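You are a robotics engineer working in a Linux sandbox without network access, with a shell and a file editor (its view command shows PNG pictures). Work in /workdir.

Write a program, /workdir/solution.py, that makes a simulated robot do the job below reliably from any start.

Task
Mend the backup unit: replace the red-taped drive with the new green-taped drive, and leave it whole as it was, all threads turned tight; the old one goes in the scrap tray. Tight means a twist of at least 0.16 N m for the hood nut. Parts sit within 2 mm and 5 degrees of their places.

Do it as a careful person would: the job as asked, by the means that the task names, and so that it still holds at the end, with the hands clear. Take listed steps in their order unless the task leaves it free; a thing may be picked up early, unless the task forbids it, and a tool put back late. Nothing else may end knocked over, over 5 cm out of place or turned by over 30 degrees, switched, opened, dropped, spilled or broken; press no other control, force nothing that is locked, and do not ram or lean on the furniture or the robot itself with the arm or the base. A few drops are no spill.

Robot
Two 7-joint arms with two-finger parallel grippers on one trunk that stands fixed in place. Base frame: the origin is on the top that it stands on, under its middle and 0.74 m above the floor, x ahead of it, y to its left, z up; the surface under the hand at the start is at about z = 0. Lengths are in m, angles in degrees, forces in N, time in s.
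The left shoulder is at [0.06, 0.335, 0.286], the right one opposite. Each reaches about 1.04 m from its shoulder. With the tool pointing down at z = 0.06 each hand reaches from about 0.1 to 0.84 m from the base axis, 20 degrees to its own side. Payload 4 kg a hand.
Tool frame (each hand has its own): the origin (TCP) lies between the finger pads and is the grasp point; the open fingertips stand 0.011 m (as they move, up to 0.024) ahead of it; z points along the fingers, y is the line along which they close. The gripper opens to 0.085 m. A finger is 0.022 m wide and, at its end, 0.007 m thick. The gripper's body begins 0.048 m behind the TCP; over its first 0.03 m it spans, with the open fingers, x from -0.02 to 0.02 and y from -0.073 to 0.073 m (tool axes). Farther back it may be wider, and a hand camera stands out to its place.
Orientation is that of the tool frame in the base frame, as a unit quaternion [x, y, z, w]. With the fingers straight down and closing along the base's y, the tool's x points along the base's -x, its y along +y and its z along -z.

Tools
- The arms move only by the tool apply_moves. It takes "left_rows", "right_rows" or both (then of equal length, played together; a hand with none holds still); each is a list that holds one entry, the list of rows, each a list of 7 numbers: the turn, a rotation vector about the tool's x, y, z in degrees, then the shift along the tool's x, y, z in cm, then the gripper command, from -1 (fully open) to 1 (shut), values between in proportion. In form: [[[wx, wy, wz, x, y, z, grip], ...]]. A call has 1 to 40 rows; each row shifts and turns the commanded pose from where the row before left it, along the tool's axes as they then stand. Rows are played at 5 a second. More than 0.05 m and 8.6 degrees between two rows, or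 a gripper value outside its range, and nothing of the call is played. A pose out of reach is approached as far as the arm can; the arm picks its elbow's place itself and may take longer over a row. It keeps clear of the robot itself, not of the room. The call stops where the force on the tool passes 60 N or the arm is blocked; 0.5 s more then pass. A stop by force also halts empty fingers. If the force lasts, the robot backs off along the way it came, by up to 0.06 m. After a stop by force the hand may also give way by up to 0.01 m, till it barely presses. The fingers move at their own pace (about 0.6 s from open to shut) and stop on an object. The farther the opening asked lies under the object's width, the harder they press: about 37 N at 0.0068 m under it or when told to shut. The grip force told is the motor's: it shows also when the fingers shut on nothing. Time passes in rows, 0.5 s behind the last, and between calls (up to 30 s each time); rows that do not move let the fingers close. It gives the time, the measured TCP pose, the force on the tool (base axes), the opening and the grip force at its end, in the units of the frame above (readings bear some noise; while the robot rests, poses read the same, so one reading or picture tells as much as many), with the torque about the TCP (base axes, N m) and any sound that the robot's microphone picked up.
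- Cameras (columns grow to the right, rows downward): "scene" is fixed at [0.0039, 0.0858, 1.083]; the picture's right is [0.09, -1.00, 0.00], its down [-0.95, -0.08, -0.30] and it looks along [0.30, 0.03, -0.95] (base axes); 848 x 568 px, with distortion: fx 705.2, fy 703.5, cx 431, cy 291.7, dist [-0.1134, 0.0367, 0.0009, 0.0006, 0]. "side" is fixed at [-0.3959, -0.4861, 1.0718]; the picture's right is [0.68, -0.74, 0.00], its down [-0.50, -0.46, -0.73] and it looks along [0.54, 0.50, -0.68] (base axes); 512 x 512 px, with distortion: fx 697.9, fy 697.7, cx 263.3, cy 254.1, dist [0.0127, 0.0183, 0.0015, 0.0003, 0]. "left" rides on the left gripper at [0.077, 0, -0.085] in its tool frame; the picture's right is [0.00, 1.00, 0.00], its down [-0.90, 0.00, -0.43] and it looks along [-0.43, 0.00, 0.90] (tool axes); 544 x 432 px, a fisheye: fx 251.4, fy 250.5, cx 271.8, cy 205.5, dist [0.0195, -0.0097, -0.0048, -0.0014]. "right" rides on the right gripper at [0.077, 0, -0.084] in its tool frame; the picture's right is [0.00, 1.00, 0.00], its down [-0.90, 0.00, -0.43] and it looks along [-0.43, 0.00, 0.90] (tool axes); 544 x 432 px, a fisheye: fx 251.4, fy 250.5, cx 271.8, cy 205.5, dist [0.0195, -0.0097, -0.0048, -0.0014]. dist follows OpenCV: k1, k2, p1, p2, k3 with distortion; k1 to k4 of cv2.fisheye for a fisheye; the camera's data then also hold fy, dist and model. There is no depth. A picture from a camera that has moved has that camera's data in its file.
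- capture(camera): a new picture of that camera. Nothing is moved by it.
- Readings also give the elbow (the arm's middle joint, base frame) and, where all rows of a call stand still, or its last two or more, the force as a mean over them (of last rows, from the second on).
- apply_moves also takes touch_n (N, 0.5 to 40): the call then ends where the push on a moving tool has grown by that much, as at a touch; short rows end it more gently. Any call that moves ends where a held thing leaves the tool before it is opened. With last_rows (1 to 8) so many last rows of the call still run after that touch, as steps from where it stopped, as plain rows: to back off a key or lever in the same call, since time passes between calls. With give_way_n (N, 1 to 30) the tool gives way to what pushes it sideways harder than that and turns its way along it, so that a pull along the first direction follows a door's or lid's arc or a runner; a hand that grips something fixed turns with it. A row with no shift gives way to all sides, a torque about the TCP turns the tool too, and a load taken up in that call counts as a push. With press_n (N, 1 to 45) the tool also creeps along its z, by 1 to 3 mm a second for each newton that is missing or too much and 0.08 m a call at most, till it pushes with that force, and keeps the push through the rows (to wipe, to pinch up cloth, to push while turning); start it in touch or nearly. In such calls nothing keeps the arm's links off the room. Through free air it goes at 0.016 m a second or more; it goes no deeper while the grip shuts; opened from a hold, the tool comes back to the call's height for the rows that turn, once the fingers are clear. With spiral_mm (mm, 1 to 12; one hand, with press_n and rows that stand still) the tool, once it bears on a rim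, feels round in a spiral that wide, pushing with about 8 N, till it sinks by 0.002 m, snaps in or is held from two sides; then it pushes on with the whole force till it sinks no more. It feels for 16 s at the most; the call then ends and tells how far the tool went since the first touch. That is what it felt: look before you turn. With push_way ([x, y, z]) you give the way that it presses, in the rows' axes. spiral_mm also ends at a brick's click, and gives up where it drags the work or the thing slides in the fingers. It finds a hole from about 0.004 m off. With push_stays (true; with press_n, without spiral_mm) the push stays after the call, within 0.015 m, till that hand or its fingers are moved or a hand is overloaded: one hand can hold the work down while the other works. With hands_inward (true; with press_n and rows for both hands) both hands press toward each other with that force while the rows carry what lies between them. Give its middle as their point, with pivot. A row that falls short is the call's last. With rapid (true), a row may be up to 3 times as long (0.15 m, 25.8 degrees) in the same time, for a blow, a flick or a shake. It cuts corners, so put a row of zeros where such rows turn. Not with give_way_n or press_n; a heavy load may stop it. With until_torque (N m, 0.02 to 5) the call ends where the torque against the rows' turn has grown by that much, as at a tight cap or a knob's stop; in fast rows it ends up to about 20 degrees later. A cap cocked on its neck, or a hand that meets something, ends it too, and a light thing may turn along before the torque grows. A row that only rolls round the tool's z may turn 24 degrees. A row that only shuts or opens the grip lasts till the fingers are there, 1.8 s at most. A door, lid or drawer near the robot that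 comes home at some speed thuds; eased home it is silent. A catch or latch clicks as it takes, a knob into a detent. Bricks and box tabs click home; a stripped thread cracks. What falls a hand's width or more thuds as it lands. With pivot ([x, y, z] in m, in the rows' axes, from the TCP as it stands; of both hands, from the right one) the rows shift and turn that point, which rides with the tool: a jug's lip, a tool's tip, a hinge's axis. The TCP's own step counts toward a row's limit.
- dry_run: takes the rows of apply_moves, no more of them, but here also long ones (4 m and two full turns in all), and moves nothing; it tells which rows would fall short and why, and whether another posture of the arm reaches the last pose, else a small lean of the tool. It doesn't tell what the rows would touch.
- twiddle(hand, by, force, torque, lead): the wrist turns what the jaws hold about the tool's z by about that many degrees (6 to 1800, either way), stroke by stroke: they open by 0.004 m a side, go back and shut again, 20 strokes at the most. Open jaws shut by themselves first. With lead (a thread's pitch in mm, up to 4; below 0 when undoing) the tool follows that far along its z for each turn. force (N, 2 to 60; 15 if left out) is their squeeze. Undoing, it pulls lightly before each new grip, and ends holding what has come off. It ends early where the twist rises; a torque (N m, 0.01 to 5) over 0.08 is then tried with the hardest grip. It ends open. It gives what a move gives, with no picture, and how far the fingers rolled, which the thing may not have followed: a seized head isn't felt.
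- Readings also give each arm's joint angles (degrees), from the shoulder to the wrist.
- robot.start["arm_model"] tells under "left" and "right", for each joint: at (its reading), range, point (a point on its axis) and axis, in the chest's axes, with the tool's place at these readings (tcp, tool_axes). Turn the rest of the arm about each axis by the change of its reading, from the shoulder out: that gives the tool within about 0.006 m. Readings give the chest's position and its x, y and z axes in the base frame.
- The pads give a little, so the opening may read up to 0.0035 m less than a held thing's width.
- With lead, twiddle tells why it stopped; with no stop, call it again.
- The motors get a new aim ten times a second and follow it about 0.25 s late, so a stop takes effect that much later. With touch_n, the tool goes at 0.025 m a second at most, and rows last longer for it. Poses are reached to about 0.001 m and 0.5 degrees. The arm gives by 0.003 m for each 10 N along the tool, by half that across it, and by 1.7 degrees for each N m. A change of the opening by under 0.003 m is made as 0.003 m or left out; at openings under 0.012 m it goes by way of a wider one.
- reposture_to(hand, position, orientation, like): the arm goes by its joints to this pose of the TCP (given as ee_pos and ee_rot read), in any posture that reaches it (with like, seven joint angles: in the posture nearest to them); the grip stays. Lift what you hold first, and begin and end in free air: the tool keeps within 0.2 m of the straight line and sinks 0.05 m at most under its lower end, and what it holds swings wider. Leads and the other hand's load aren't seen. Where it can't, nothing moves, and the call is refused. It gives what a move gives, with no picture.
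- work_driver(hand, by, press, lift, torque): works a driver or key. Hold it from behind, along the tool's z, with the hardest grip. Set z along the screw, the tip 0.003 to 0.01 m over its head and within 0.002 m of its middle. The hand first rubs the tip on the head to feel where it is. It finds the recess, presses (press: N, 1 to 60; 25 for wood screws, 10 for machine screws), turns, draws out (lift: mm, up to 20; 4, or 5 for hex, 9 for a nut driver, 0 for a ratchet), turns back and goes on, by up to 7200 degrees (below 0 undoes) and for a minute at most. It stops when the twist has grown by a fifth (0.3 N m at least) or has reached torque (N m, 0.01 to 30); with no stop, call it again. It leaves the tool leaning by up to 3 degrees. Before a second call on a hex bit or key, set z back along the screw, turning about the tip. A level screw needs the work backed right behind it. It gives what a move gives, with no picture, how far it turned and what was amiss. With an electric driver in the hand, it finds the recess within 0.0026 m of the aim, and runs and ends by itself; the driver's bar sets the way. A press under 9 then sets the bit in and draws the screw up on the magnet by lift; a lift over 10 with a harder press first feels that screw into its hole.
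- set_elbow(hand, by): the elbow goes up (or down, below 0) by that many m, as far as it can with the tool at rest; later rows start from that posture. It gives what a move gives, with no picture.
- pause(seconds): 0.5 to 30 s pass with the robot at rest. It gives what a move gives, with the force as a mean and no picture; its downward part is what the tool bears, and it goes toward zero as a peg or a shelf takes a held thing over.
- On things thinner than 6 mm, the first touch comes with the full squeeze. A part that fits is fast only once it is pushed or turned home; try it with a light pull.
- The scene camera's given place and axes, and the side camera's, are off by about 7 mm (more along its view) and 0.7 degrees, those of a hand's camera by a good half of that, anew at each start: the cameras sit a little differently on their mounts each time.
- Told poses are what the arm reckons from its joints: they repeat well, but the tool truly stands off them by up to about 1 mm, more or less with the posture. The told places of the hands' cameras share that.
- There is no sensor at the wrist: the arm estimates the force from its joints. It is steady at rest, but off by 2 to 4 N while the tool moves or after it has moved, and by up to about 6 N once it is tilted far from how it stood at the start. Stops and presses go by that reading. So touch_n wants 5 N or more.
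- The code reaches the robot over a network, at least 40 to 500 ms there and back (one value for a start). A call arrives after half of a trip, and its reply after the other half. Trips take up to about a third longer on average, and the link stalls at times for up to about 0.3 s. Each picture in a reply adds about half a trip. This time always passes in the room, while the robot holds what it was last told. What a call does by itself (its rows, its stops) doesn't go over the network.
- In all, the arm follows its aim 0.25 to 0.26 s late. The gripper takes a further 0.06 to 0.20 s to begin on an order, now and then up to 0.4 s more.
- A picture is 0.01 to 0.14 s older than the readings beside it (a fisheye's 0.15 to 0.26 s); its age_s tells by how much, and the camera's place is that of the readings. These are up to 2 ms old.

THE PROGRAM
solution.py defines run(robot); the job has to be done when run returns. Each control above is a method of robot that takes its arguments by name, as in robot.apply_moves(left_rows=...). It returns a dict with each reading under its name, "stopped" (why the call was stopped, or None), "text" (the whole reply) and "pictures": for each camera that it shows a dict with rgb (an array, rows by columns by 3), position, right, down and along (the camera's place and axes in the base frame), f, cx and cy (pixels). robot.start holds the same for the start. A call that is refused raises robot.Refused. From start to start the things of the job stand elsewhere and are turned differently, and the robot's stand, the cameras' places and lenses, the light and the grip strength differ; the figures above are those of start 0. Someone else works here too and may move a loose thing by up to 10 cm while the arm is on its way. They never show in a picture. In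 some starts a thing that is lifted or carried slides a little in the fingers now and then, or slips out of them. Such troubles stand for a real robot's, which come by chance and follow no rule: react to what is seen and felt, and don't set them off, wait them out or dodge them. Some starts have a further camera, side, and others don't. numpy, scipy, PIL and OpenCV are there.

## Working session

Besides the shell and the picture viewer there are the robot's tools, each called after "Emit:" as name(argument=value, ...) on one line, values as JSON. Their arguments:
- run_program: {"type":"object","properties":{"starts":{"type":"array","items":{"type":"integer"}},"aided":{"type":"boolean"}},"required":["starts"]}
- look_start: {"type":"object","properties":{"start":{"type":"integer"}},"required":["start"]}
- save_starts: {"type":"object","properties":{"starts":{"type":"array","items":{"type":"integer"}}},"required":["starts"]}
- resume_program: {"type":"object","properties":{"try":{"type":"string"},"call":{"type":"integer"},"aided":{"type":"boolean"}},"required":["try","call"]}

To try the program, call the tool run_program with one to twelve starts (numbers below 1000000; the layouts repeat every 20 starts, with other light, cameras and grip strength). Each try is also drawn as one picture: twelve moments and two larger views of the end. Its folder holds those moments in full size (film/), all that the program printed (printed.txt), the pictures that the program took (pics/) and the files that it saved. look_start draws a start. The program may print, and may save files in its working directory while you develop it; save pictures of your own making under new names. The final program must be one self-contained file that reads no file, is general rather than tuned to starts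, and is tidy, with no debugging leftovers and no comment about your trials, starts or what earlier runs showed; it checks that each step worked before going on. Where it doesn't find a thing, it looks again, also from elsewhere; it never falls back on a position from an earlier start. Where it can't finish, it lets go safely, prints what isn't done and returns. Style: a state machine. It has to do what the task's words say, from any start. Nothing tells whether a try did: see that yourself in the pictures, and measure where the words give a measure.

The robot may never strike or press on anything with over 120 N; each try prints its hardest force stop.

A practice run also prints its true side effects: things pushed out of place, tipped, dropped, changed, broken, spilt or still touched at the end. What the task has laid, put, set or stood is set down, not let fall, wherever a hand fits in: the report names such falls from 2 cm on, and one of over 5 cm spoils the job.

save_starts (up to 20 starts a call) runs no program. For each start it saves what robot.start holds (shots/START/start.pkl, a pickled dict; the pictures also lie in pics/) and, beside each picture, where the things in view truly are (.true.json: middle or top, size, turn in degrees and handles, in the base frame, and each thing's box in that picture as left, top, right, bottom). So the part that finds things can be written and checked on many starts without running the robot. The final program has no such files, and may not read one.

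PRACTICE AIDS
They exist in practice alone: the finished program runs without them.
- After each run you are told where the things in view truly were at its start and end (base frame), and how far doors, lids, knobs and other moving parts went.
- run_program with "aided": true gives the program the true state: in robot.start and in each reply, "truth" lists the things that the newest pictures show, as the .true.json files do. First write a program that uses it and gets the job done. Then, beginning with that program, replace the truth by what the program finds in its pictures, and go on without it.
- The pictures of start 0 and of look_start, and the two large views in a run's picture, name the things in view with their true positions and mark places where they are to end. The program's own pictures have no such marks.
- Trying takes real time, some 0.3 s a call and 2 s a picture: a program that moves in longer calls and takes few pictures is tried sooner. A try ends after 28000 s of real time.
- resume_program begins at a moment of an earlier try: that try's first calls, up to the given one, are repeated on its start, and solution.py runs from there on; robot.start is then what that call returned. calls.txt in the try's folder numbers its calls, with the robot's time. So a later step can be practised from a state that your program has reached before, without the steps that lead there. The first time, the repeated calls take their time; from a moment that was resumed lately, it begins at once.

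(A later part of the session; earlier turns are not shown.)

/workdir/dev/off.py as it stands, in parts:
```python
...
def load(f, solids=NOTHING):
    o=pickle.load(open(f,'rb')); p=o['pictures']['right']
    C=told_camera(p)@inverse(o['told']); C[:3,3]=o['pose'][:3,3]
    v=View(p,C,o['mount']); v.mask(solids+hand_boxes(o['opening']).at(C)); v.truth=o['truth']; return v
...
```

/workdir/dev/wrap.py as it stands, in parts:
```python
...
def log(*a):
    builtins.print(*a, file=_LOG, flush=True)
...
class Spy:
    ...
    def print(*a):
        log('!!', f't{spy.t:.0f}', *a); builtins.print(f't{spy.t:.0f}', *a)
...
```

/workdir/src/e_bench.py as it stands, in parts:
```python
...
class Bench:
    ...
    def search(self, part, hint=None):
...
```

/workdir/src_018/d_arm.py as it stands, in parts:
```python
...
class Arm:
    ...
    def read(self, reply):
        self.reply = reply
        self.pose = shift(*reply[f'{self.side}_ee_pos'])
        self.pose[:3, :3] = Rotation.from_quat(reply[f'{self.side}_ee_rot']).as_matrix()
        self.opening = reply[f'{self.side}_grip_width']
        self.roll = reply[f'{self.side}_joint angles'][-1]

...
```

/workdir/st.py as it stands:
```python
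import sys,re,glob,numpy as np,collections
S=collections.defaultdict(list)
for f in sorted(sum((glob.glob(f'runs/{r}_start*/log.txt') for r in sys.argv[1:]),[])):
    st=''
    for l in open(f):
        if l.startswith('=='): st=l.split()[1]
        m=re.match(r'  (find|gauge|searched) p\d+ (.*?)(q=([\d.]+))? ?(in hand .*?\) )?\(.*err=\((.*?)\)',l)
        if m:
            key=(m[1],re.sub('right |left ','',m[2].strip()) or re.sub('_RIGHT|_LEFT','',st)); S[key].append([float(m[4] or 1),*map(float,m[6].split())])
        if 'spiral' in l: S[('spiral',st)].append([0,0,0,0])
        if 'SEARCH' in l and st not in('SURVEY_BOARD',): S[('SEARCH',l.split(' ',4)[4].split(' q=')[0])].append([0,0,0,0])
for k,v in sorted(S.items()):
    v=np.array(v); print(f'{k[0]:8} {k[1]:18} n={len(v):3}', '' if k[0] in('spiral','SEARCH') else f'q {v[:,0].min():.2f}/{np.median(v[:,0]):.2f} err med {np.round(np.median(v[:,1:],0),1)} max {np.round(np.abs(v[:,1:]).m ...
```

```bash
cd /workdir && for s in 41 58 45; do echo "--- $s"; sed -n '/== FIT_LEFT_NUT/,$p' runs/019_start$s/log.txt | grep -E "twidd|!!|== FIT|find" | sed -E "s/\{'by.*\} //; s/F=\(/F(/" | cut -c1-235; done
```

```text
--- 41
== FIT_LEFT_NUT t799 #274 
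  find p91 left hood nut q=0.96 (229.0 -51.9 7.5 h0.1 l0.0) err=(-1.0 0.1 -0.5) true yaw -177.0 tilt 0
  find p97 left hood nut q=0.97 (289.5 266.5 137.9 h90.2 l0.2) err=(-0.5 0.5 -0.1) true yaw -112.0 tilt 0
    #302 t887 twidd p=(289.5 266.3 162.7) w=31.9 F(-1 -1 0) j7=-150 fingers rolled: 720.0
    #303 t946 twidd p=(289.5 266.8 160.2) w=31.9 F(-2 -2 1) j7=-150 fingers rolled: 720.0
    #304 t1007 twidd p=(289.8 266.0 156.9) w=31.6 F(-1 0 -1) j7=-151 fingers rolled: 720.0
  find p99 left hood nut q=0.97 (289.4 266.1 132.9 h90.0 l0.0) err=(-0.6 0.1 -0.1) true yaw -113.0 tilt 0
!! t1017 fit left nut: the left hood nut is not tight
== FIT_LEFT_NUT t1019 #311 
  find p101 left hood nut q=0.97 (289.1 266.3 133.0 h90.0 l0.1) err=(-0.9 0.3 0.0) true yaw -113.0 tilt 0
    #322 t1043 twidd p=(289.7 266.1 160.9) w=31.9 F(-1 -1 -0) j7=-12 fingers rolled: 12.0 | stopped: the twist at the wrist rose to the torque asked for
    #323 t1054 twidd p=(289.6 266.2 160.9) w=31.9 F(-0 -1 -0) j7=-16 fingers rolled: 2.0 | stopped: the twist at the wrist rose to the torque asked for
  find p103 left hood nut q=0.97 (289.2 266.1 133.0 h90.0 l0.0) err=(-0.8 0.1 -0.0) true yaw -146.0 tilt 0
== FIT_RIGHT_NUT t1062 #329 
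  find p105 right hood nut q=0.96 (229.2 12.1 7.8 h0.1 l0.0) err=(-0.8 0.1 -0.2) true yaw 176.0 tilt 0
  find p111 right hood nut q=0.99 (289.1 134.2 137.2 h89.9 l0.5) err=(-0.9 0.2 -0.8) true yaw 176.0 tilt 0
    #365 t1155 twidd p=(289.4 134.2 162.3) w=34.3 F(-2 -1 -0) j7=-138 fingers rolled: 720.0
    #366 t1215 twidd p=(289.3 134.0 159.6) w=34.0 F(-2 -2 -1) j7=-138 fingers rolled: 720.0
    #367 t1275 twidd p=(288.9 132.9 157.3) w=33.6 F(-0 -0 -2) j7=-137 fingers rolled: 720.0
  find p113 right hood nut q=0.98 (289.4 133.8 133.6 h90.0 l0.0) err=(-0.6 -0.2 0.6) true yaw 167.0 tilt 0
!! t1286 fit right nut: the right hood nut is not tight
== FIT_RIGHT_NUT t1287 #374 
  find p115 right hood nut q=0.98 (289.1 134.0 133.1 h90.0 l0.0) err=(-0.9 -0.0 0.1) true yaw 167.0 tilt 0
    #382 t1311 twidd p=(289.4 133.9 160.8) w=33.1 F(0 1 -0) j7=-32 fingers rolled: 53.0 | stopped: the twist at the wrist rose to the torque asked for
    #383 t1323 twidd p=(289.8 134.0 160.8) w=31.9 F(-1 -1 1) j7=-36 fingers rolled: 2.0 | stopped: the twist at the wrist rose to the torque asked for
  find p117 right hood nut q=0.98 (289.0 133.7 133.0 h90.0 l0.0) err=(-1.0 -0.3 -0.0) true yaw 137.0 tilt 0
  find p119 scrap tray q=0.67 (323.1 -83.7 6.6 h-89.7 l0.2) err=(-1.9 1.4 -1.9) true yaw -90.0 tilt 0
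  find p121 red-taped drive q=0.76 (324.5 -43.8 16.4 h81.8 l88.9) err=(-0.9 1.2 0.4) true yaw 68.0 tilt 90
!! t1341 The backup unit is mended.
--- 58
== FIT_LEFT_NUT t862 #274 
  find p90 left hood nut q=0.97 (398.9 -77.2 7.8 h0.2 l0.0) err=(-0.1 -0.2 -0.2) true yaw 157.0 tilt 0
  find p96 left hood nut q=0.97 (289.4 215.4 137.7 h90.1 l0.5) err=(-0.6 -0.5 -0.3) true yaw -144.0 tilt 0
    #305 t958 twidd p=(289.7 216.0 163.9) w=34.0 F(-0 0 -1) j7=-149 fingers rolled: 720.0
    #306 t1017 twidd p=(289.5 215.9 163.5) w=33.2 F(-0 0 0) j7=-147 fingers rolled: 720.0
    #307 t1077 twidd p=(289.6 216.4 162.9) w=32.3 F(0 -0 -0) j7=-147 fingers rolled: 720.0
    #308 t1125 twidd p=(290.0 216.8 162.4) w=32.3 F(-0 1 1) j7=-2 fingers rolled: 240.0 | stopped: the twist at the wrist rose to the torque asked for
    #309 t1191 twidd p=(289.8 215.8 161.3) w=32.3 F(-2 1 0) j7=-164 fingers rolled: 720.0
    #310 t1230 twidd p=(290.3 216.3 161.7) w=32.3 F(-0 2 1) j7=-8 fingers rolled: 180.0 | stopped: the twist at the wrist rose to the torque asked for
    #311 t1296 twidd p=(290.6 216.0 160.1) w=32.3 F(-1 1 -0) j7=-59 fingers rolled: 596.0
  find p98 left hood nut q=0.97 (290.0 216.0 132.1 h90.1 l0.0) err=(0.0 -0.0 -0.9) true yaw 179.0 tilt 0
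!! t1305 fit left nut: the left hood nut is not tight
== FIT_LEFT_NUT t1307 #318 
  find p100 left hood nut q=0.98 (290.1 216.0 132.7 h90.1 l0.0) err=(0.1 0.0 -0.3) true yaw 179.0 tilt 0
    #328 t1389 twidd p=(290.0 215.8 159.2) w=34.4 F(-2 0 -0) j7=-46 fingers rolled: 567.0
    #329 t1455 twidd p=(290.0 216.4 157.3) w=33.2 F(1 -1 0) j7=-176 fingers rolled: 681.0
  find p102 left hood nut q=0.97 (290.1 216.0 132.3 h90.1 l0.0) err=(0.1 0.0 -0.7) true yaw 151.0 tilt 0
!! t1467 fit left nut: the left hood nut is not tight
== FIT_LEFT_NUT t1469 #336 
  find p104 left hood nut q=0.97 (289.9 215.8 134.4 h90.1 l0.0) err=(-0.1 -0.2 1.4) true yaw 151.0 tilt 0
    #347 t1547 twidd p=(289.5 217.0 161.3) w=33.2 F(-1 -1 0) j7=-143 fingers rolled: 720.0
    #348 t1591 twidd p=(290.4 216.6 161.1) w=33.2 F(-1 0 0) j7=-34 fingers rolled: 296.0 | stopped: the twist at the wrist rose to the torque asked for
    #349 t1623 twidd p=(289.3 215.8 160.6) w=32.3 F(-0 1 -0) j7=-35 fingers rolled: 237.0 | stopped: the twist at the wrist rose to the torque asked for
  find p106 left hood nut q=0.97 (289.9 216.0 132.3 h90.1 l0.0) err=(-0.1 0.0 -0.7) true yaw 150.0 tilt 0
== FIT_RIGHT_NUT t1631 #355 
  find p108 right hood nut q=0.97 (300.7 282.1 7.6 h90.2 l0.0) err=(-0.3 0.1 -0.4) true yaw -112.0 tilt 0
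  find p115 right hood nut q=0.97 (289.2 83.7 136.8 h90.3 l0.1) err=(0.2 -0.3 -1.2) true yaw -112.0 tilt 0
    #391 t1731 twidd p=(289.4 83.4 163.8) w=31.9 F(0 1 0) j7=-132 fingers rolled: 720.0
    #392 t1793 twidd p=(289.4 84.1 162.8) w=32.3 F(-0 1 1) j7=-132 fingers rolled: 720.0
    #393 t1854 twidd p=(289.7 84.3 162.3) w=32.3 F(-1 0 0) j7=-131 fingers rolled: 720.0
    #394 t1914 twidd p=(290.1 83.6 163.4) w=32.3 F(0 1 -0) j7=-91 fingers rolled: 309.0
    #395 t1978 twidd p=(289.8 84.1 164.3) w=34.4 F(-1 1 -0) j7=-47 fingers rolled: 546.0 | stopped: the twist at the wrist rose to the torque asked for
    #396 t2011 twidd p=(289.5 83.9 164.8) w=32.3 F(0 1 -1) j7=-44 fingers rolled: 212.0 | stopped: the twist at the wrist rose to the torque asked for
  find p117 right hood nut q=0.94 (289.2 83.8 132.6 h90.1 l0.0) err=(0.2 -0.2 -0.4) true yaw -149.0 tilt 0
  find p119 scrap tray q=0.72 (285.8 -90.7 7.2 h-171.2 l0.5) err=(-2.3 1.5 -1.3) true yaw 9.0 tilt 0
  find p121 red-taped drive q=0.77 (326.6 -85.3 16.7 h21.6 l89.0) err=(0.2 -0.2 0.6) true yaw -16.0 tilt 90
!! t2033 The backup unit is mended.
--- 45
== FIT_LEFT_NUT t836 #291 
  find p94 left hood nut q=0.97 (385.8 274.5 7.5 h-147.6 l0.0) err=(-0.2 -0.5 -0.5) true yaw -103.0 tilt 0
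  find p100 left hood nut q=0.97 (289.9 165.7 137.6 h90.1 l0.4) err=(-0.2 -0.3 -0.4) true yaw -19.0 tilt 0
    #324 t928 twidd p=(289.7 165.9 164.4) w=32.0 F(1 2 0) j7=-142 fingers rolled: 720.0
    #325 t988 twidd p=(290.1 165.9 163.1) w=32.0 F(0 2 0) j7=-142 fingers rolled: 720.0
    #326 t1048 twidd p=(290.8 166.0 162.1) w=32.0 F(0 1 -1) j7=-142 fingers rolled: 720.0
    #327 t1061 twidd p=(290.7 166.0 162.0) w=32.0 F(1 0 -1) j7=-161 fingers rolled: 11.0 | stopped: the twist at the wrist rose to the torque asked for
    #328 t1082 twidd p=(290.6 166.0 162.5) w=32.0 F(0 0 -1) j7=-9 fingers rolled: 2.0 | stopped: the twist at the wrist rose to the torque asked for
  find p102 left hood nut q=0.97 (290.4 166.1 132.7 h90.1 l0.0) err=(0.4 0.1 -0.3) true yaw -49.0 tilt 0
== FIT_RIGHT_NUT t1089 #334 
  find p104 right hood nut q=0.97 (446.9 -15.2 7.6 h90.2 l0.0) err=(-0.1 -0.2 -0.4) true yaw -91.0 tilt 0
  find p110 right hood nut q=0.97 (290.4 33.8 137.1 h90.2 l0.6) err=(-0.6 -0.1 -0.9) true yaw -91.0 tilt 0
    #364 t1178 twidd p=(290.4 33.9 163.3) w=34.6 F(0 1 -1) j7=-126 fingers rolled: 720.0
    #365 t1239 twidd p=(290.1 33.7 162.0) w=34.6 F(2 1 0) j7=-126 fingers rolled: 720.0
    #366 t1301 twidd p=(290.0 33.5 161.1) w=34.6 F(1 1 -1) j7=-126 fingers rolled: 720.0
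    #367 t1317 twidd p=(290.1 34.0 161.3) w=33.8 F(1 1 -1) j7=-133 fingers rolled: 55.0 | stopped: the twist at the wrist rose to the torque asked for
    #368 t1329 twidd p=(290.4 34.1 161.5) w=32.0 F(0 1 -0) j7=-137 fingers rolled: 2.0 | stopped: the twist at the wrist rose to the torque asked for
  find p112 right hood nut q=0.95 (290.3 33.8 133.1 h90.1 l0.0) err=(0.3 -0.2 0.1) true yaw -125.0 tilt 0
  find p117 scrap tray q=0.64 (323.6 -183.8 7.1 h-89.8 l0.2) err=(-1.4 1.2 -1.4) true yaw -90.0 tilt 0
  find p119 red-taped drive q=0.81 (326.1 -141.6 16.0 h80.9 l89.0) err=(-0.4 1.4 -0.1) true yaw 70.0 tilt 90
!! t1363 The backup unit is mended.
```

```bash
cd /workdir && ls runs/019_start58 | grep -v pkl; grep -n twiddle runs/019_start58/calls.txt | tail -4 | cut -c1-300; python3 - <<'E'
import re,glob
for f in sorted(glob.glob('runs/01[89]_start*/log.txt')):
    L=open(f).read().split('\n'); out=[]; st=''; a0=None; rolled=[]
    for l in L:
        if l.startswith('=='): st=l.split()[1]
        if 'FIT' in st and 'NUT' in st:
            m=re.search(r'find p\d+ \w+ hood nut q=\S+ \(\S+ \S+ (\S+) .*true yaw (\S+)',l)
            if m and float(m[1])>100:
                if a0 is None: a0=float(m[2])
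                elif rolled: out.append('%s=>%d'%('+'.join(rolled),(a0-float(m[2]))%360)); rolled=[]
            if m and float(m[1])<100: a0=None
            m=re.search(r'twidd.* p=\(\S+ \S+ (\S+)\).*rolled: (\d+)',l)
            if m: rolled.append(('' if m[2]=='720' else m[2])+('T' if 'rose' in l else ''))
    print(f[5:16],' | '.join(out))
E
grep -h "REMOVE_RIGHT_NUT" -A14 runs/019_start58/log.txt | grep twidd | cut -c1-220
```

```text
calls.txt
film
film.png
log.txt
pics
printed.txt
solution.py
393:393 1854.2 s twiddle
394:394 1913.6 s twiddle
395:395 1978.5 s twiddle
396:396 2010.7 s twiddle
018_start1/ 
018_start12 +++43T+1T=>32 | +++53T+163T=>37
018_start15 +++31T+2T=>41 | +++53T+2T=>34
018_start4/ +++2T+2T=>29 | +++21T+2T=>33
018_start6/ +++55T+1T=>34 | +++21T+2T=>37
018_start9/ +++41T+2T=>36 | +++41T+2T=>32
019_start40 +++11T+2T=>34 | +++45T+2T=>36
019_start41 ++=>1 | 12T+2T=>34 | ++=>9 | 53T+2T=>39
019_start42 +++41T+2T=>32 | +++2T+466+670+247T=>43 | 38T+1T=>43
019_start43 +++2T+2T=>36 | +++55T+2T=>36
019_start45 +++11T+2T=>30 | +++55T+2T=>34
019_start47 +++2T+1T=>35 | +++2T+2T=>35
019_start48 +++1T+2T=>35 | +++2T+1T=>35
019_start50 +++21T+2T=>34 | +++11T+1T=>34
019_start51 +++1T+2T=>36 | +++2T+2T=>36
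019_start53 +++11T+2T=>31 | +++41T+2T=>35
019_start54 +++43T+1T=>37 | +++51T+2T=>38
019_start58 +++240T++180T+596=>37 | 567+681=>65 | +296T+237T=>66 | +++309+546T+212T=>37
    #54 t146 twidd {'by': -720, 'force': 30, 'lead': -0.8, 'torque': 0.5} p=(290.1 83.8 161.6) w=34.9 F=(0 2 -0) j7=170 fingers rolled: -720.0
    #55 t214 twidd {'by': -720, 'force': 30, 'lead': -0.8, 'torque': 0.5} p=(289.9 83.8 163.7) w=34.4 F=(0 1 -1) j7=170 fingers rolled: -720.0
    #56 t283 twidd {'by': -720, 'force': 30, 'lead': -0.8, 'torque': 0.5} p=(289.9 83.4 165.3) w=34.0 F=(-0 -0 0) j7=170 fingers rolled: -720.0
    #57 t302 twidd {'by': -720, 'force': 30, 'lead': -0.8, 'torque': 0.5} p=(289.9 83.6 171.2) w=20.8 F=(0 1 0) j7=170 fingers rolled: -180.0 | stopped: it has come off its thread and is still held
```

```bash
cd /workdir && cat > solution.py <<'E'
def run(robot):
    def yaw():
        t=robot.capture(camera='scene').get('truth',[])
        return [(x['centre'][2],x['yaw']) for x in t if x['name']=='hood nut' and x['centre'][2]>0.1]
    print(yaw())
    for T in (0.12,0.16,0.2,0.2,0.24,0.24,0.3,0.3,0.4):
        o=robot.twiddle(hand='right',by=120,force=37,lead=0.8,torque=T)
        print(T,round(o['t']),o['right_ee_pos'][2],[l[:120] for l in o['text'].split('\n') if not l.startswith(('left_','right_','chest','t:'))],yaw())
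    o=robot.apply_moves(right_rows=[[[0,0,0,0,0,0,1]]*3]); print(o['right_grip_force'],o['right_grip_width'])
E
```

```text
(no output)
```

Emit:
resume_program(try="019_start58", call=307, aided=true)

```text
start 58: the program ran to its end; ended at 1224 s after 20 calls; force stops 0; side effects: bu nut is still touched; picture: runs/020_start58/film.png
truly, at the start (base frame, m): black hood middle [0.29, 0.15, 0.123], turned -90.0 degrees; green-taped drive middle [0.325, 0.0, 0.058], turned -90.0 degrees; hood nut middle [0.29, 0.216, 0.141], turned -90.0 degrees; hood nut middle [0.29, 0.084, 0.141], turned -90.0 degrees; scrap top [0.288, -0.092, 0.012], turned 9.0 degrees; scrap tray middle [0.288, -0.092, 0.026], turned 9.0 degrees; backup unit case middle [0.29, 0.15, 0.077], turned -90.0 degrees; rumpled work t-shirt middle [0.592, -0.057, 0.044], its own corners (two of the hem, then the upper outer ends) [[0.498, -0.065, 0.003], [0.602, -0.039, 0.002], [0.511, -0.186, 0.012], [0.523, 0.002, 0.001]], the middle of its top edge [0.702, -0.089, 0.005], 12% lying open; teal work board middle [0.345, 0.15, 0.019], turned -90.0 degrees; drive leaflet middle [0.617, 0.304, 0.133], turned -87.0 degrees
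truly, at the end (base frame, m): black hood middle [0.289, 0.15, 0.123], turned -90.0 degrees; green-taped drive middle [0.29, 0.135, 0.07], turned -90.0 degrees; hood nut middle [0.29, 0.216, 0.141], turned -175.0 degrees; hood nut middle [0.301, 0.282, 0.016], turned -112.0 degrees; red-taped drive middle [0.277, -0.093, 0.017], turned -16.0 degrees; scrap top [0.288, -0.092, 0.012], turned 9.0 degrees; backup unit case middle [0.29, 0.15, 0.077], turned -90.0 degrees; teal work board middle [0.345, 0.15, 0.019], turned -90.0 degrees; drive leaflet middle [0.617, 0.304, 0.133], turned -87.0 degrees; scrap tray middle [0.288, -0.092, 0.026], turned 9.0 degrees; rumpled work t-shirt middle [0.592, -0.057, 0.044], its own corners (two of the hem, then the upper outer ends) [[0.498, -0.065, 0.003], [0.602, -0.039, 0.002], [0.511, -0.186, 0.012], [0.523, 0.002, 0.001]], the middle of its top edge [0.702, -0.089, 0.005], 12% lying open
[(0.141, -158.0)]
0.12 1097 0.1627 ['fingers rolled: 11.0', 'strokes: 2', 'stopped: the twist at the wrist rose to the torque asked for'] [(0.141, -159.0)]
0.16 1109 0.1626 ['fingers rolled: 2.0', 'strokes: 2', 'stopped: the twist at the wrist rose to the torque asked for'] [(0.141, -162.0)]
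0.2 1122 0.1625 ['fingers rolled: 2.0', 'strokes: 2', 'stopped: the twist at the wrist rose to the torque asked for'] [(0.141, -166.0)]
0.2 1134 0.1623 ['fingers rolled: 2.0', 'strokes: 2', 'stopped: the twist at the wrist rose to the torque asked for'] [(0.141, -169.0)]
0.24 1147 0.1623 ['fingers rolled: 2.0', 'strokes: 2', 'stopped: the twist at the wrist rose to the torque asked for'] [(0.141, -171.0)]
0.24 1159 0.1621 ['fingers rolled: 1.0', 'strokes: 2', 'stopped: the twist at the wrist rose to the torque asked for'] [(0.141, -172.0)]
0.3 1178 0.1617 ['fingers rolled: 120.0', 'strokes: 2'] [(0.141, -173.0)]
0.3 1204 0.1617 ['fingers rolled: 120.0', 'strokes: 3'] [(0.141, -174.0)]
0.4 1222 0.1614 ['fingers rolled: 120.0', 'strokes: 2'] [(0.141, -175.0)]
23.0 0.0212
```

```bash
cd /workdir && grep -B12 -A6 '^!! t661' runs/019_start54/log.txt | cut -c1-200; echo; for s in 43 51; do grep -B16 'has been moved' runs/019_start$s/log.txt | grep -v '^    #' | cut -c1-190; done; python3 st.py 019 | cut -c1-120; grep -h '  there' runs/019_*/log.txt | sed -E 's/ *there p[0-9]+ (right |left )?//; s/ \(.*//' | sort | awk -F' q=' '{a[$1]=a[$1]" "$2} END{for(k in a) print k":"a[k]}' | sed 's/ True//g'
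```

```text
    #161 t635 apply  p=(239.5 33.9 120.7) w=69.8 F=(1 1 -2) j7=7 heard: pop
    #162 t637 apply  p=(240.0 34.5 229.2) w=69.8 F=(-0 3 -3) j7=14 
  gauge p55 q=0.72 in hand (0.7 -0.1 -87.7 h0.1 l0.4) (240.0 35.7 141.5 h90.0 l0.7) err=(-0.0 0.1 -0.5) true yaw -90.0 tilt 0
    #164 t644 apply  p=(273.9 -256.2 139.6) w=69.8 F=(2 0 -1) j7=-154 
  there p56 scrap tray q=0.97 True (274.3 -234.4 7.3 h90.0 l0.2) err=(-0.7 0.6 -1.2) true yaw -90.0 tilt 0
    #166 t646 apply {'touch_n': 7.0} p=(273.7 -255.8 104.8) w=69.8 F=(0 2 -2) j7=-159 
    #167 t648 apply {'touch_n': 7.0} p=(274.8 -255.9 94.5) w=69.8 F=(-2 2 -0) j7=-161 stopped in row 6 (right hand): the force on the tool changed by as much as was asked; the commanded pose now lies 
    #168 t652 apply  p=(274.0 -200.6 34.3) w=69.8 F=(1 1 2) j7=-157 [([0.274, -0.229, 0.021], 89.0, 85)]
    #169 t654 apply  p=(274.1 -200.3 34.1) w=79.2 F=(1 2 -1) j7=-157 [([0.274, -0.228, 0.017], -85.0, 90)]
    #170 t655 apply  p=(274.1 -183.4 76.1) w=79.2 F=(0 2 -3) j7=-154 [([0.274, -0.228, 0.017], -85.0, 90)]
    #171 t660 apply  p=(280.4 -240.3 120.5) w=85.0 F=(1 3 -1) j7=-130 right hand out of reach, approached as far as the arm can: row 14 (row 14: joint 4 at its end (1 is at the shoulder); short by 0.0
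    #172 t661 apply  p=(282.9 -244.8 121.6) w=85.0 F=(-1 2 -2) j7=-116 right hand out of reach, approached as far as the arm can: row 2 (row 2: joint 4 at its end (1 is at the shoulder); short by 0.00
!! t661 scrap old drive: the arm did not get there (out of reach)
== RECOVER t661 #172 
    #173 t662 apply  p=(273.6 -242.5 166.1) w=85.0 F=(1 3 -2) j7=-107 
== SCRAP_OLD_DRIVE t662 #173 
    #174 t667 apply  p=(287.1 -328.8 120.4) w=85.0 F=(0 2 -2) j7=-6 
    #176 t668 apply  p=(274.2 -239.3 120.5) w=85.0 F=(2 1 -0) j7=-22 
  find p58 scrap tray q=0.67 (273.5 -233.6 6.8 h90.3 l0.2) err=(-1.6 1.4 -1.7) true yaw -90.0 tilt 0

  find p75 retaining bar q=1.00 (301.6 280.9 7.3 h90.2 l0.0) err=(0.6 0.9 -0.7) true yaw -90.0 tilt 0
  take retaining bar 0 (301.6 280.9 32.7 h90.2 l180.0)
  SEARCH p78 retaining bar q=0.22
   cands p79 [('(304.1 334.9 7.9 h-90.3 l0.0)', 1.0), ('(311.7 334.6 19.7 h-90.1 l115.9)', 0.42), ('(366.9 238.3 20.0 h-45.0 l90.0)', 0.0)]
   cands p81 [('(304.5 335.2 7.9 h-90.4 l0.1)', 0.99), ('(304.5 335.2 7.9 h-90.4 l0.1)', 0.99), ('(314.5 335.9 20.0 h-90.3 l90.0)', 0.41)]
  searched p81 retaining bar (304.5 335.2 7.9 h-90.4 l0.1) err=(0.5 0.2 -0.1) true yaw -91.0 tilt 0
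  find p81 retaining bar q=0.99 (304.5 335.2 7.9 h-90.4 l0.1) err=(0.5 0.2 -0.1) true yaw -91.0 tilt 0
  there p81 retaining bar q=0.99 False (304.5 335.2 7.9 h-90.4 l0.1) err=(0.5 0.2 -0.1) true yaw -91.0 tilt 0
!! t847 fit bar: the retaining bar has been moved
  find p82 hood q=0.81 (413.6 104.6 7.9 h90.2 l0.3) err=(-0.2 0.6 -0.1) true yaw -90.0 tilt 0
  take hood 0 (413.9 104.5 82.7 h90.2 l179.7)
  SEARCH p85 hood q=0.04
   cands p86 [('(432.5 127.6 7.9 h90.1 l0.1)', 0.87), ('(453.8 194.0 54.0 h-15.0 l90.0)', 0.0), ('(257.6 100.3 54.0 h90.0 l90.0)', 0.0)]
   cands p88 [('(433.0 128.3 7.9 h90.3 l0.2)', 0.84), ('(433.0 128.3 7.9 h90.3 l0.2)', 0.84), ('(502.5 128.2 58.0 h-87.5 l90.0)', 0.0)]
  searched p88 hood (433.0 128.3 7.9 h90.3 l0.2) err=(-0.1 0.2 -0.1) true yaw -90.0 tilt 0
  find p88 hood q=0.84 (433.0 128.3 7.9 h90.3 l0.2) err=(-0.1 0.2 -0.1) true yaw -90.0 tilt 0
  there p88 hood q=0.84 False (433.0 128.3 7.9 h90.3 l0.2) err=(-0.1 0.2 -0.1) true yaw -90.0 tilt 0
!! t778 fit hood: the hood has been moved
SEARCH   hood               n=  1 
SEARCH   left hood nut      n=  1 
SEARCH   red-taped drive    n= 12 
SEARCH   retaining bar      n=  1 
SEARCH   right hood nut     n=  2 
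SEARCH   scrap tray         n=  1 
find     green-taped drive  n= 36 q 0.60/0.76 err med [ 0.2  0.3 -0.2] max [3.6 3.6 1.5]
find     hood               n= 50 q 0.64/0.80 err med [ 0.1 -0.2 -0.1] max [1.4 0.8 0.8]
find     hood nut           n=130 q 0.90/0.97 err med [ 0.  -0.1 -0.3] max [1.7 0.8 1.5]
find     red-taped drive    n= 24 q 0.69/0.75 err med [0.2 1.  0.1] max [1.3 1.6 0.6]
find     retaining bar      n= 50 q 0.94/1.00 err med [ 0.1 -0.1 -0.1] max [1.7 1.  1.3]
find     scrap tray         n= 36 q 0.64/0.67 err med [-1.   1.  -1.4] max [2.3 2.7 2.1]
gauge    FIT_BAR            n= 36 q 0.80/0.93 err med [-0.2  0.1  0.2] max [1.  1.2 1.4]
gauge    FIT_HOOD           n= 36 q 0.67/0.79 err med [-0.2  0.   0.2] max [1.3 1.  0.8]
gauge    FIT_NEW_DRIVE      n= 38 q 0.27/0.72 err med [ 0.2  0.4 -0.3] max [2.2 3.9 2.7]
gauge    FIT_NUT            n= 74 q 0.08/0.86 err med [-0.  -0.3 -0.4] max [1.1 1.  1.2]
gauge    REMOVE_BAR         n= 24 q 0.81/0.92 err med [0.  0.3 0.2] max [1.1 1.7 1.2]
gauge    REMOVE_HOOD        n= 24 q 0.66/0.78 err med [ 0.1 -0.2  0.2] max [1.  1.2 1.4]
gauge    REMOVE_NUT         n= 24 q 0.58/0.84 err med [ 0.   0.1 -0.2] max [0.8 0.9 1.1]
gauge    SCRAP_OLD_DRIVE    n= 24 q 0.64/0.71 err med [ 0.   0.  -0.4] max [1.1 2.  1.4]
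searched green-taped drive  n= 12 q 1.00/1.00 err med [-0.   0.1  0. ] max [3.3 3.9 0.9]
searched hood               n=  1 q 1.00/1.00 err med [-0.1  0.2 -0.1] max [0.1 0.2 0.1]
searched hood nut           n=  3 q 1.00/1.00 err med [ 1.6  0.4 -0.3] max [1.6 0.6 0.3]
searched red-taped drive    n= 12 q 1.00/1.00 err med [ 0.1 -0.2 -0.1] max [1.5 0.6 0.2]
searched retaining bar      n=  1 q 1.00/1.00 err med [ 0.5  0.2 -0.1] max [0.5 0.2 0.1]
searched scrap tray         n= 13 q 1.00/1.00 err med [-0.9  0.7 -0.7] max [2.  1.7 1.1]
spiral   FIT_LEFT_NUT       n=  1 
spiral   FIT_NEW_DRIVE      n=  2 
spiral   FIT_RIGHT_NUT      n=  1 
hood nut: 0.86 0.88 0.88 0.88 0.89 0.89 0.89 0.89 0.89 0.89 0.89 0.89 0.89 0.89 0.89 0.90 0.90 0.90 0.90 0.90 0.90 0.90 0.90 0.90
retaining bar: 0.96 0.96 0.98 0.98 0.99 False 0.99 0.99 1.00 1.00 1.00 1.00 1.00 1.00 1.00 1.00 1.00 1.00 1.00 1.00 1.00 1.00 1.00 1.00 1.00 1.00
red-taped drive: 0.68 0.71 0.72 0.73 0.74 0.74 0.76 0.77 0.78 0.79 0.79 0.81
scrap tray: 0.96 0.96 0.97 0.98 0.99 0.99 0.99 1.00 1.00 1.00 1.00 1.00
green-taped drive: 0.57 0.82 0.83 0.83 0.83 0.83 0.84 0.84 0.85 0.85 0.86 0.88
hood: 0.66 0.69 0.73 0.75 0.76 0.77 0.77 0.78 0.79 0.80 0.83 0.84 False 0.84 0.85 0.85 0.87 0.87 0.87 0.87 0.91 0.93 0.93 0.94 0.94 0.95
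```

```bash
cd /workdir && cat dev/kin.py | head -40; python3 -c "
import pickle
m=pickle.load(open('shots/14/start.pkl','rb'))['arm_model']['right']
print(m)" | cut -c1-1500; grep 'out of reach' runs/019_start54/log.txt | head -2 | cut -c60-330;  grep -E "green.*err=\(-?[23]|green.*err=\(\S+ -?[23]" runs/019_*/log.txt | cut -c1-150 | head; grep -E "gauge.* q=0\.[0-4]" runs/019_*/log.txt | cut -c1-170; grep -E "SEARCH.*(nut|tray)" runs/019_*/log.txt | grep -v "p1[0-9] scrap"
```

```text
import numpy as np, pickle
from scipy.spatial.transform import Rotation as Rot
from scipy.optimize import least_squares
s=pickle.load(open('/workdir/shots/0/start.pkl','rb'))
def fk(h,q):
    m=s['arm_model'][h]; R=np.eye(3); t=np.zeros(3); pts=[]
    for a,p,ax,qq in zip(m['at'],m['point'],m['axis'],q):
        p=np.array(p); pts.append(R@p+t)
        Ri=Rot.from_rotvec(np.array(ax)/np.linalg.norm(ax)*np.radians(qq-a)).as_matrix()
        t=t+R@(p-Ri@p); R=R@Ri
    c=np.array(s['chest position'])
    return R@np.array(m['tcp'])+t+c, R@np.array(m['tool_axes']).T, np.array(pts)+c
def ik(h,p,R,q0,w=0.002):
    m=s['arm_model'][h]; lo,hi=np.array(m['range']).T
    def f(q):
        a,b,_=fk(h,q)
        return np.r_[(a-p)*1000,(Rot.from_matrix(b)*R.inv()).as_rotvec(degrees=True)*3,w*(q-q0)]
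    r=least_squares(f,np.clip(q0,lo+1,hi-1),bounds=(lo,hi)); return r.x,np.abs(r.fun[:6]).max()
if __name__=='__main__':
    def down(yaw=0.0, tilt=0.0):
        return Rot.from_euler('z', yaw, degrees=True) * Rot.from_quat([0, 1, 0, 0]) * Rot.from_euler('y', tilt, degrees=True)
    np.set_printoptions(precision=2,suppress=True,linewidth=150)
    print(fk('right',[23.7, 46.6, -69.2, 88.5, 43.9, 76.3, 171.8])[:2])
    for p in [(0.29,0.266,0.22),(0.29,0.2,0.3),(0.24,-0.016,0.16),(0.42,0.25,0.08),(0.42,0.3,0.15),(0.42,-0.1,0.03),(0.275,-0.235,0.12),(0.325,-0.285,0.12)]:
        q,e=ik('right',np.array(p),down(-90),np.array([50,30,0,80,0,70,50.]))
        print(p,q,round(e,2),fk('right',q)[2][3])
    for tilt in (-65,65):
      for p in [(0.325,-0.325,0.05),(0.275,-0.275,0.05),(0.325,-0.125,0.05)]:
        q,e=ik('right',np.array(p),down(-90,tilt),np.array([0,30,0,100,0,70,0.]))
        print(tilt,down(-90,tilt).as_matrix()[:,2],p,q,round(e,2),fk('right',q)[2][3])
{'at': [11.85, 5.42, -23.76, 86.0, 2.18, 89.02, 144.49], 'range': [[-175.0, 175.0], [-126.0, 126.0], [-175.0, 175.0], [2.0, 145.0], [-175.0, 175.0], [-117.0, 117.0], [-175.0, 175.0]], 'point': [[0.06, -0.33, -0.1283], [0.0611, -0.3353, 0.0], [0.0819, -0.3374, 0.2095], [0.0976, -0.3281, 0.4192], [0.2635, -0.2018, 0.4159], [0.3495, -0.1401, 0.4141], [0.3494, -0.1399, 0.2466]], 'axis': [[0.0, 0.0, 1.0], [-0.2054, 0.9787, 0.0], [-0.0925, -0.0194, -0.9955], [-0.5805, 0.8134, 0.0381], [-0.8135, -0.5814, 0.0169], [-0.5815, 0.8136, 0.0001], [-0.0001, -0.0002, 1.0]], 'slides': [False, False, False, False, False, False, False], 'tcp': [0.3495, -0.1399, 0.1046], 'tool_axes': [[-1.0, -0.0008, -0.0001], [-0.0008, 1.0, 0.0002], [0.0001, 0.0002, -1.0]]}
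(-0 1 -1) j7=25 right hand out of reach, approached as far as the arm can: row 1
1) j7=-130 right hand out of reach, approached as far as the arm can: row 14 (row 14: joint 4 at its end (1 is at the shoulder); short by 0.003 m and 3.0 degrees)
runs/019_start43/log.txt:  searched p21 green-taped drive (331.1 -58.3 9.1 h90.5 l6.0) err=(3.3 -3.9 0.9) true yaw -90.0 tilt 0
runs/019_start43/log.txt:  find p62 green-taped drive q=0.60 (331.3 -58.0 9.2 h90.6 l5.9) err=(3.6 -3.6 0.9) true yaw -90.0 tilt 0
runs/019_start43/log.txt:  there p63 green-taped drive q=0.57 True (331.3 -58.0 9.2 h90.6 l5.9) err=(3.6 -3.6 0.9) true yaw -90.0 tilt 0
runs/019_start40/log.txt:  gauge p92 q=0.08 in hand (0.0 -0.0 -26.5 h0.0 l0.0) (303.2 282.7 7.6 h89.9 l0.2) err=(0.2 -0.3 -0.4) true yaw -102.0 tilt 1
runs/019_start43/log.txt:  gauge p64 q=0.27 in hand (0.0 -0.0 -87.0 h0.0 l0.0) (330.3 -58.3 8.7 h90.5 l5.8) err=(1.6 -3.9 0.4) true yaw -90.0 tilt 0
runs/019_start43/log.txt:  gauge p65 q=0.41 in hand (2.8 0.3 -89.8 h0.7 l2.9) (290.9 88.0 137.4 h91.1 l2.9) err=(2.2 -3.5 -2.7) true yaw -90.0 tilt 6
runs/019_start43/log.txt:  gauge p66 q=0.44 in hand (3.8 0.0 -89.8 h0.8 l3.4) (290.6 86.8 83.5 h90.7 l0.8) err=(1.6 -2.9 -2.5) true yaw -91.0 tilt 2
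runs/019_start47/log.txt:  gauge p93 q=0.41 in hand (-0.5 0.0 -26.6 h0.0 l0.1) (238.9 132.0 8.0 h90.5 l0.1) err=(0.9 -0.0 0.0) true yaw -94.0 tilt 1
runs/019_start58/log.txt:  gauge p110 q=0.22 in hand (0.0 -0.0 -26.5 h0.0 l0.0) (300.7 282.4 7.8 h90.3 l0.1) err=(-0.3 0.4 -0.2) true yaw -112.0 tilt 0
runs/019_start45/log.txt:  SEARCH p46 left hood nut q=1.00
runs/019_start45/log.txt:  SEARCH p112 scrap tray q=0.95
runs/019_start53/log.txt:  SEARCH p62 right hood nut q=0.77
runs/019_start53/log.txt:  SEARCH p75 right hood nut q=0.75
```

```bash
cd /workdir && grep -A3 "SEARCH p18 green" runs/019_start43/log.txt | grep -v '^    #' | cut -c1-220;  grep "cands p21" runs/019_start43/log.txt; grep -E "^==.*\[" runs/019_*/log.txt | cut -c1-120; grep -B7 -E "^==.*\[" runs/019_start45/log.txt runs/019_start53/log.txt -h | grep -v '^    #' | cut -c1-110; python3 - <<'E'
import pickle,cv2,numpy as np
L=[pickle.load(open(f'runs/019_start{s}/p{n:03d}.pkl','rb'))['pictures']['right']['rgb'][:,:,::-1] for s,n in ((43,20),(43,21),(40,92),(58,110))]
cv2.imwrite('a.png',np.vstack([np.hstack(L[:2]),np.hstack(L[2:])]))
E
```

```text
  SEARCH p18 green-taped drive q=0.84
   cands p19 [('(324.8 -51.5 8.0 h90.6 l0.3)', 0.64), ('(394.7 43.2 41.2 h-41.4 l88.3)', 0.46), ('(322.4 68.2 25.0 h112.3 l90.0)', 0.43)]
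   cands p21 [('(331.1 -58.3 9.1 h90.5 l6.0)', 0.85), ('(325.6 -49.6 8.1 h90.4 l0.1)', 0.74), ('(249.3 -30.4 47.0 h79.5 l90.0)', 0.31)]
runs/019_start45/log.txt:== RECOVER t636 #145 ['left hood nut']
runs/019_start45/log.txt:== RECOVER t1340 #374 ['scrap tray']
runs/019_start53/log.txt:== RECOVER t700 #188 ['right hood nut']
runs/019_start53/log.txt:== RECOVER t761 #233 ['right hood nut']
  find p46 retaining bar q=1.00 (301.3 280.4 7.8 h90.1 l0.1) err=(0.3 -0.6 -0.2) true yaw -90.0 tilt 0
== RECOVER t636 #145 ['left hood nut']
--
  find p112 right hood nut q=0.95 (290.3 33.8 133.1 h90.1 l0.0) err=(0.3 -0.2 0.1) true yaw -125.0 tilt 0
== RECOVER t1340 #374 ['scrap tray']
--
  find p60 scrap tray q=0.67 (324.9 -83.4 6.7 h-89.9 l0.3) err=(-0.2 1.6 -1.8) true yaw -90.0 tilt 0
  find p62 red-taped drive q=0.77 (326.8 -41.0 16.3 h83.9 l89.6) err=(0.4 1.0 -0.3) true yaw 72.0 tilt 90
== RECOVER t700 #188 ['right hood nut']
--
  find p75 green-taped drive q=0.75 (291.9 185.9 19.0 h89.9 l0.9) err=(1.7 0.2 -1.0) true yaw -90.0 tilt 0
== RECOVER t761 #233 ['right hood nut']
```

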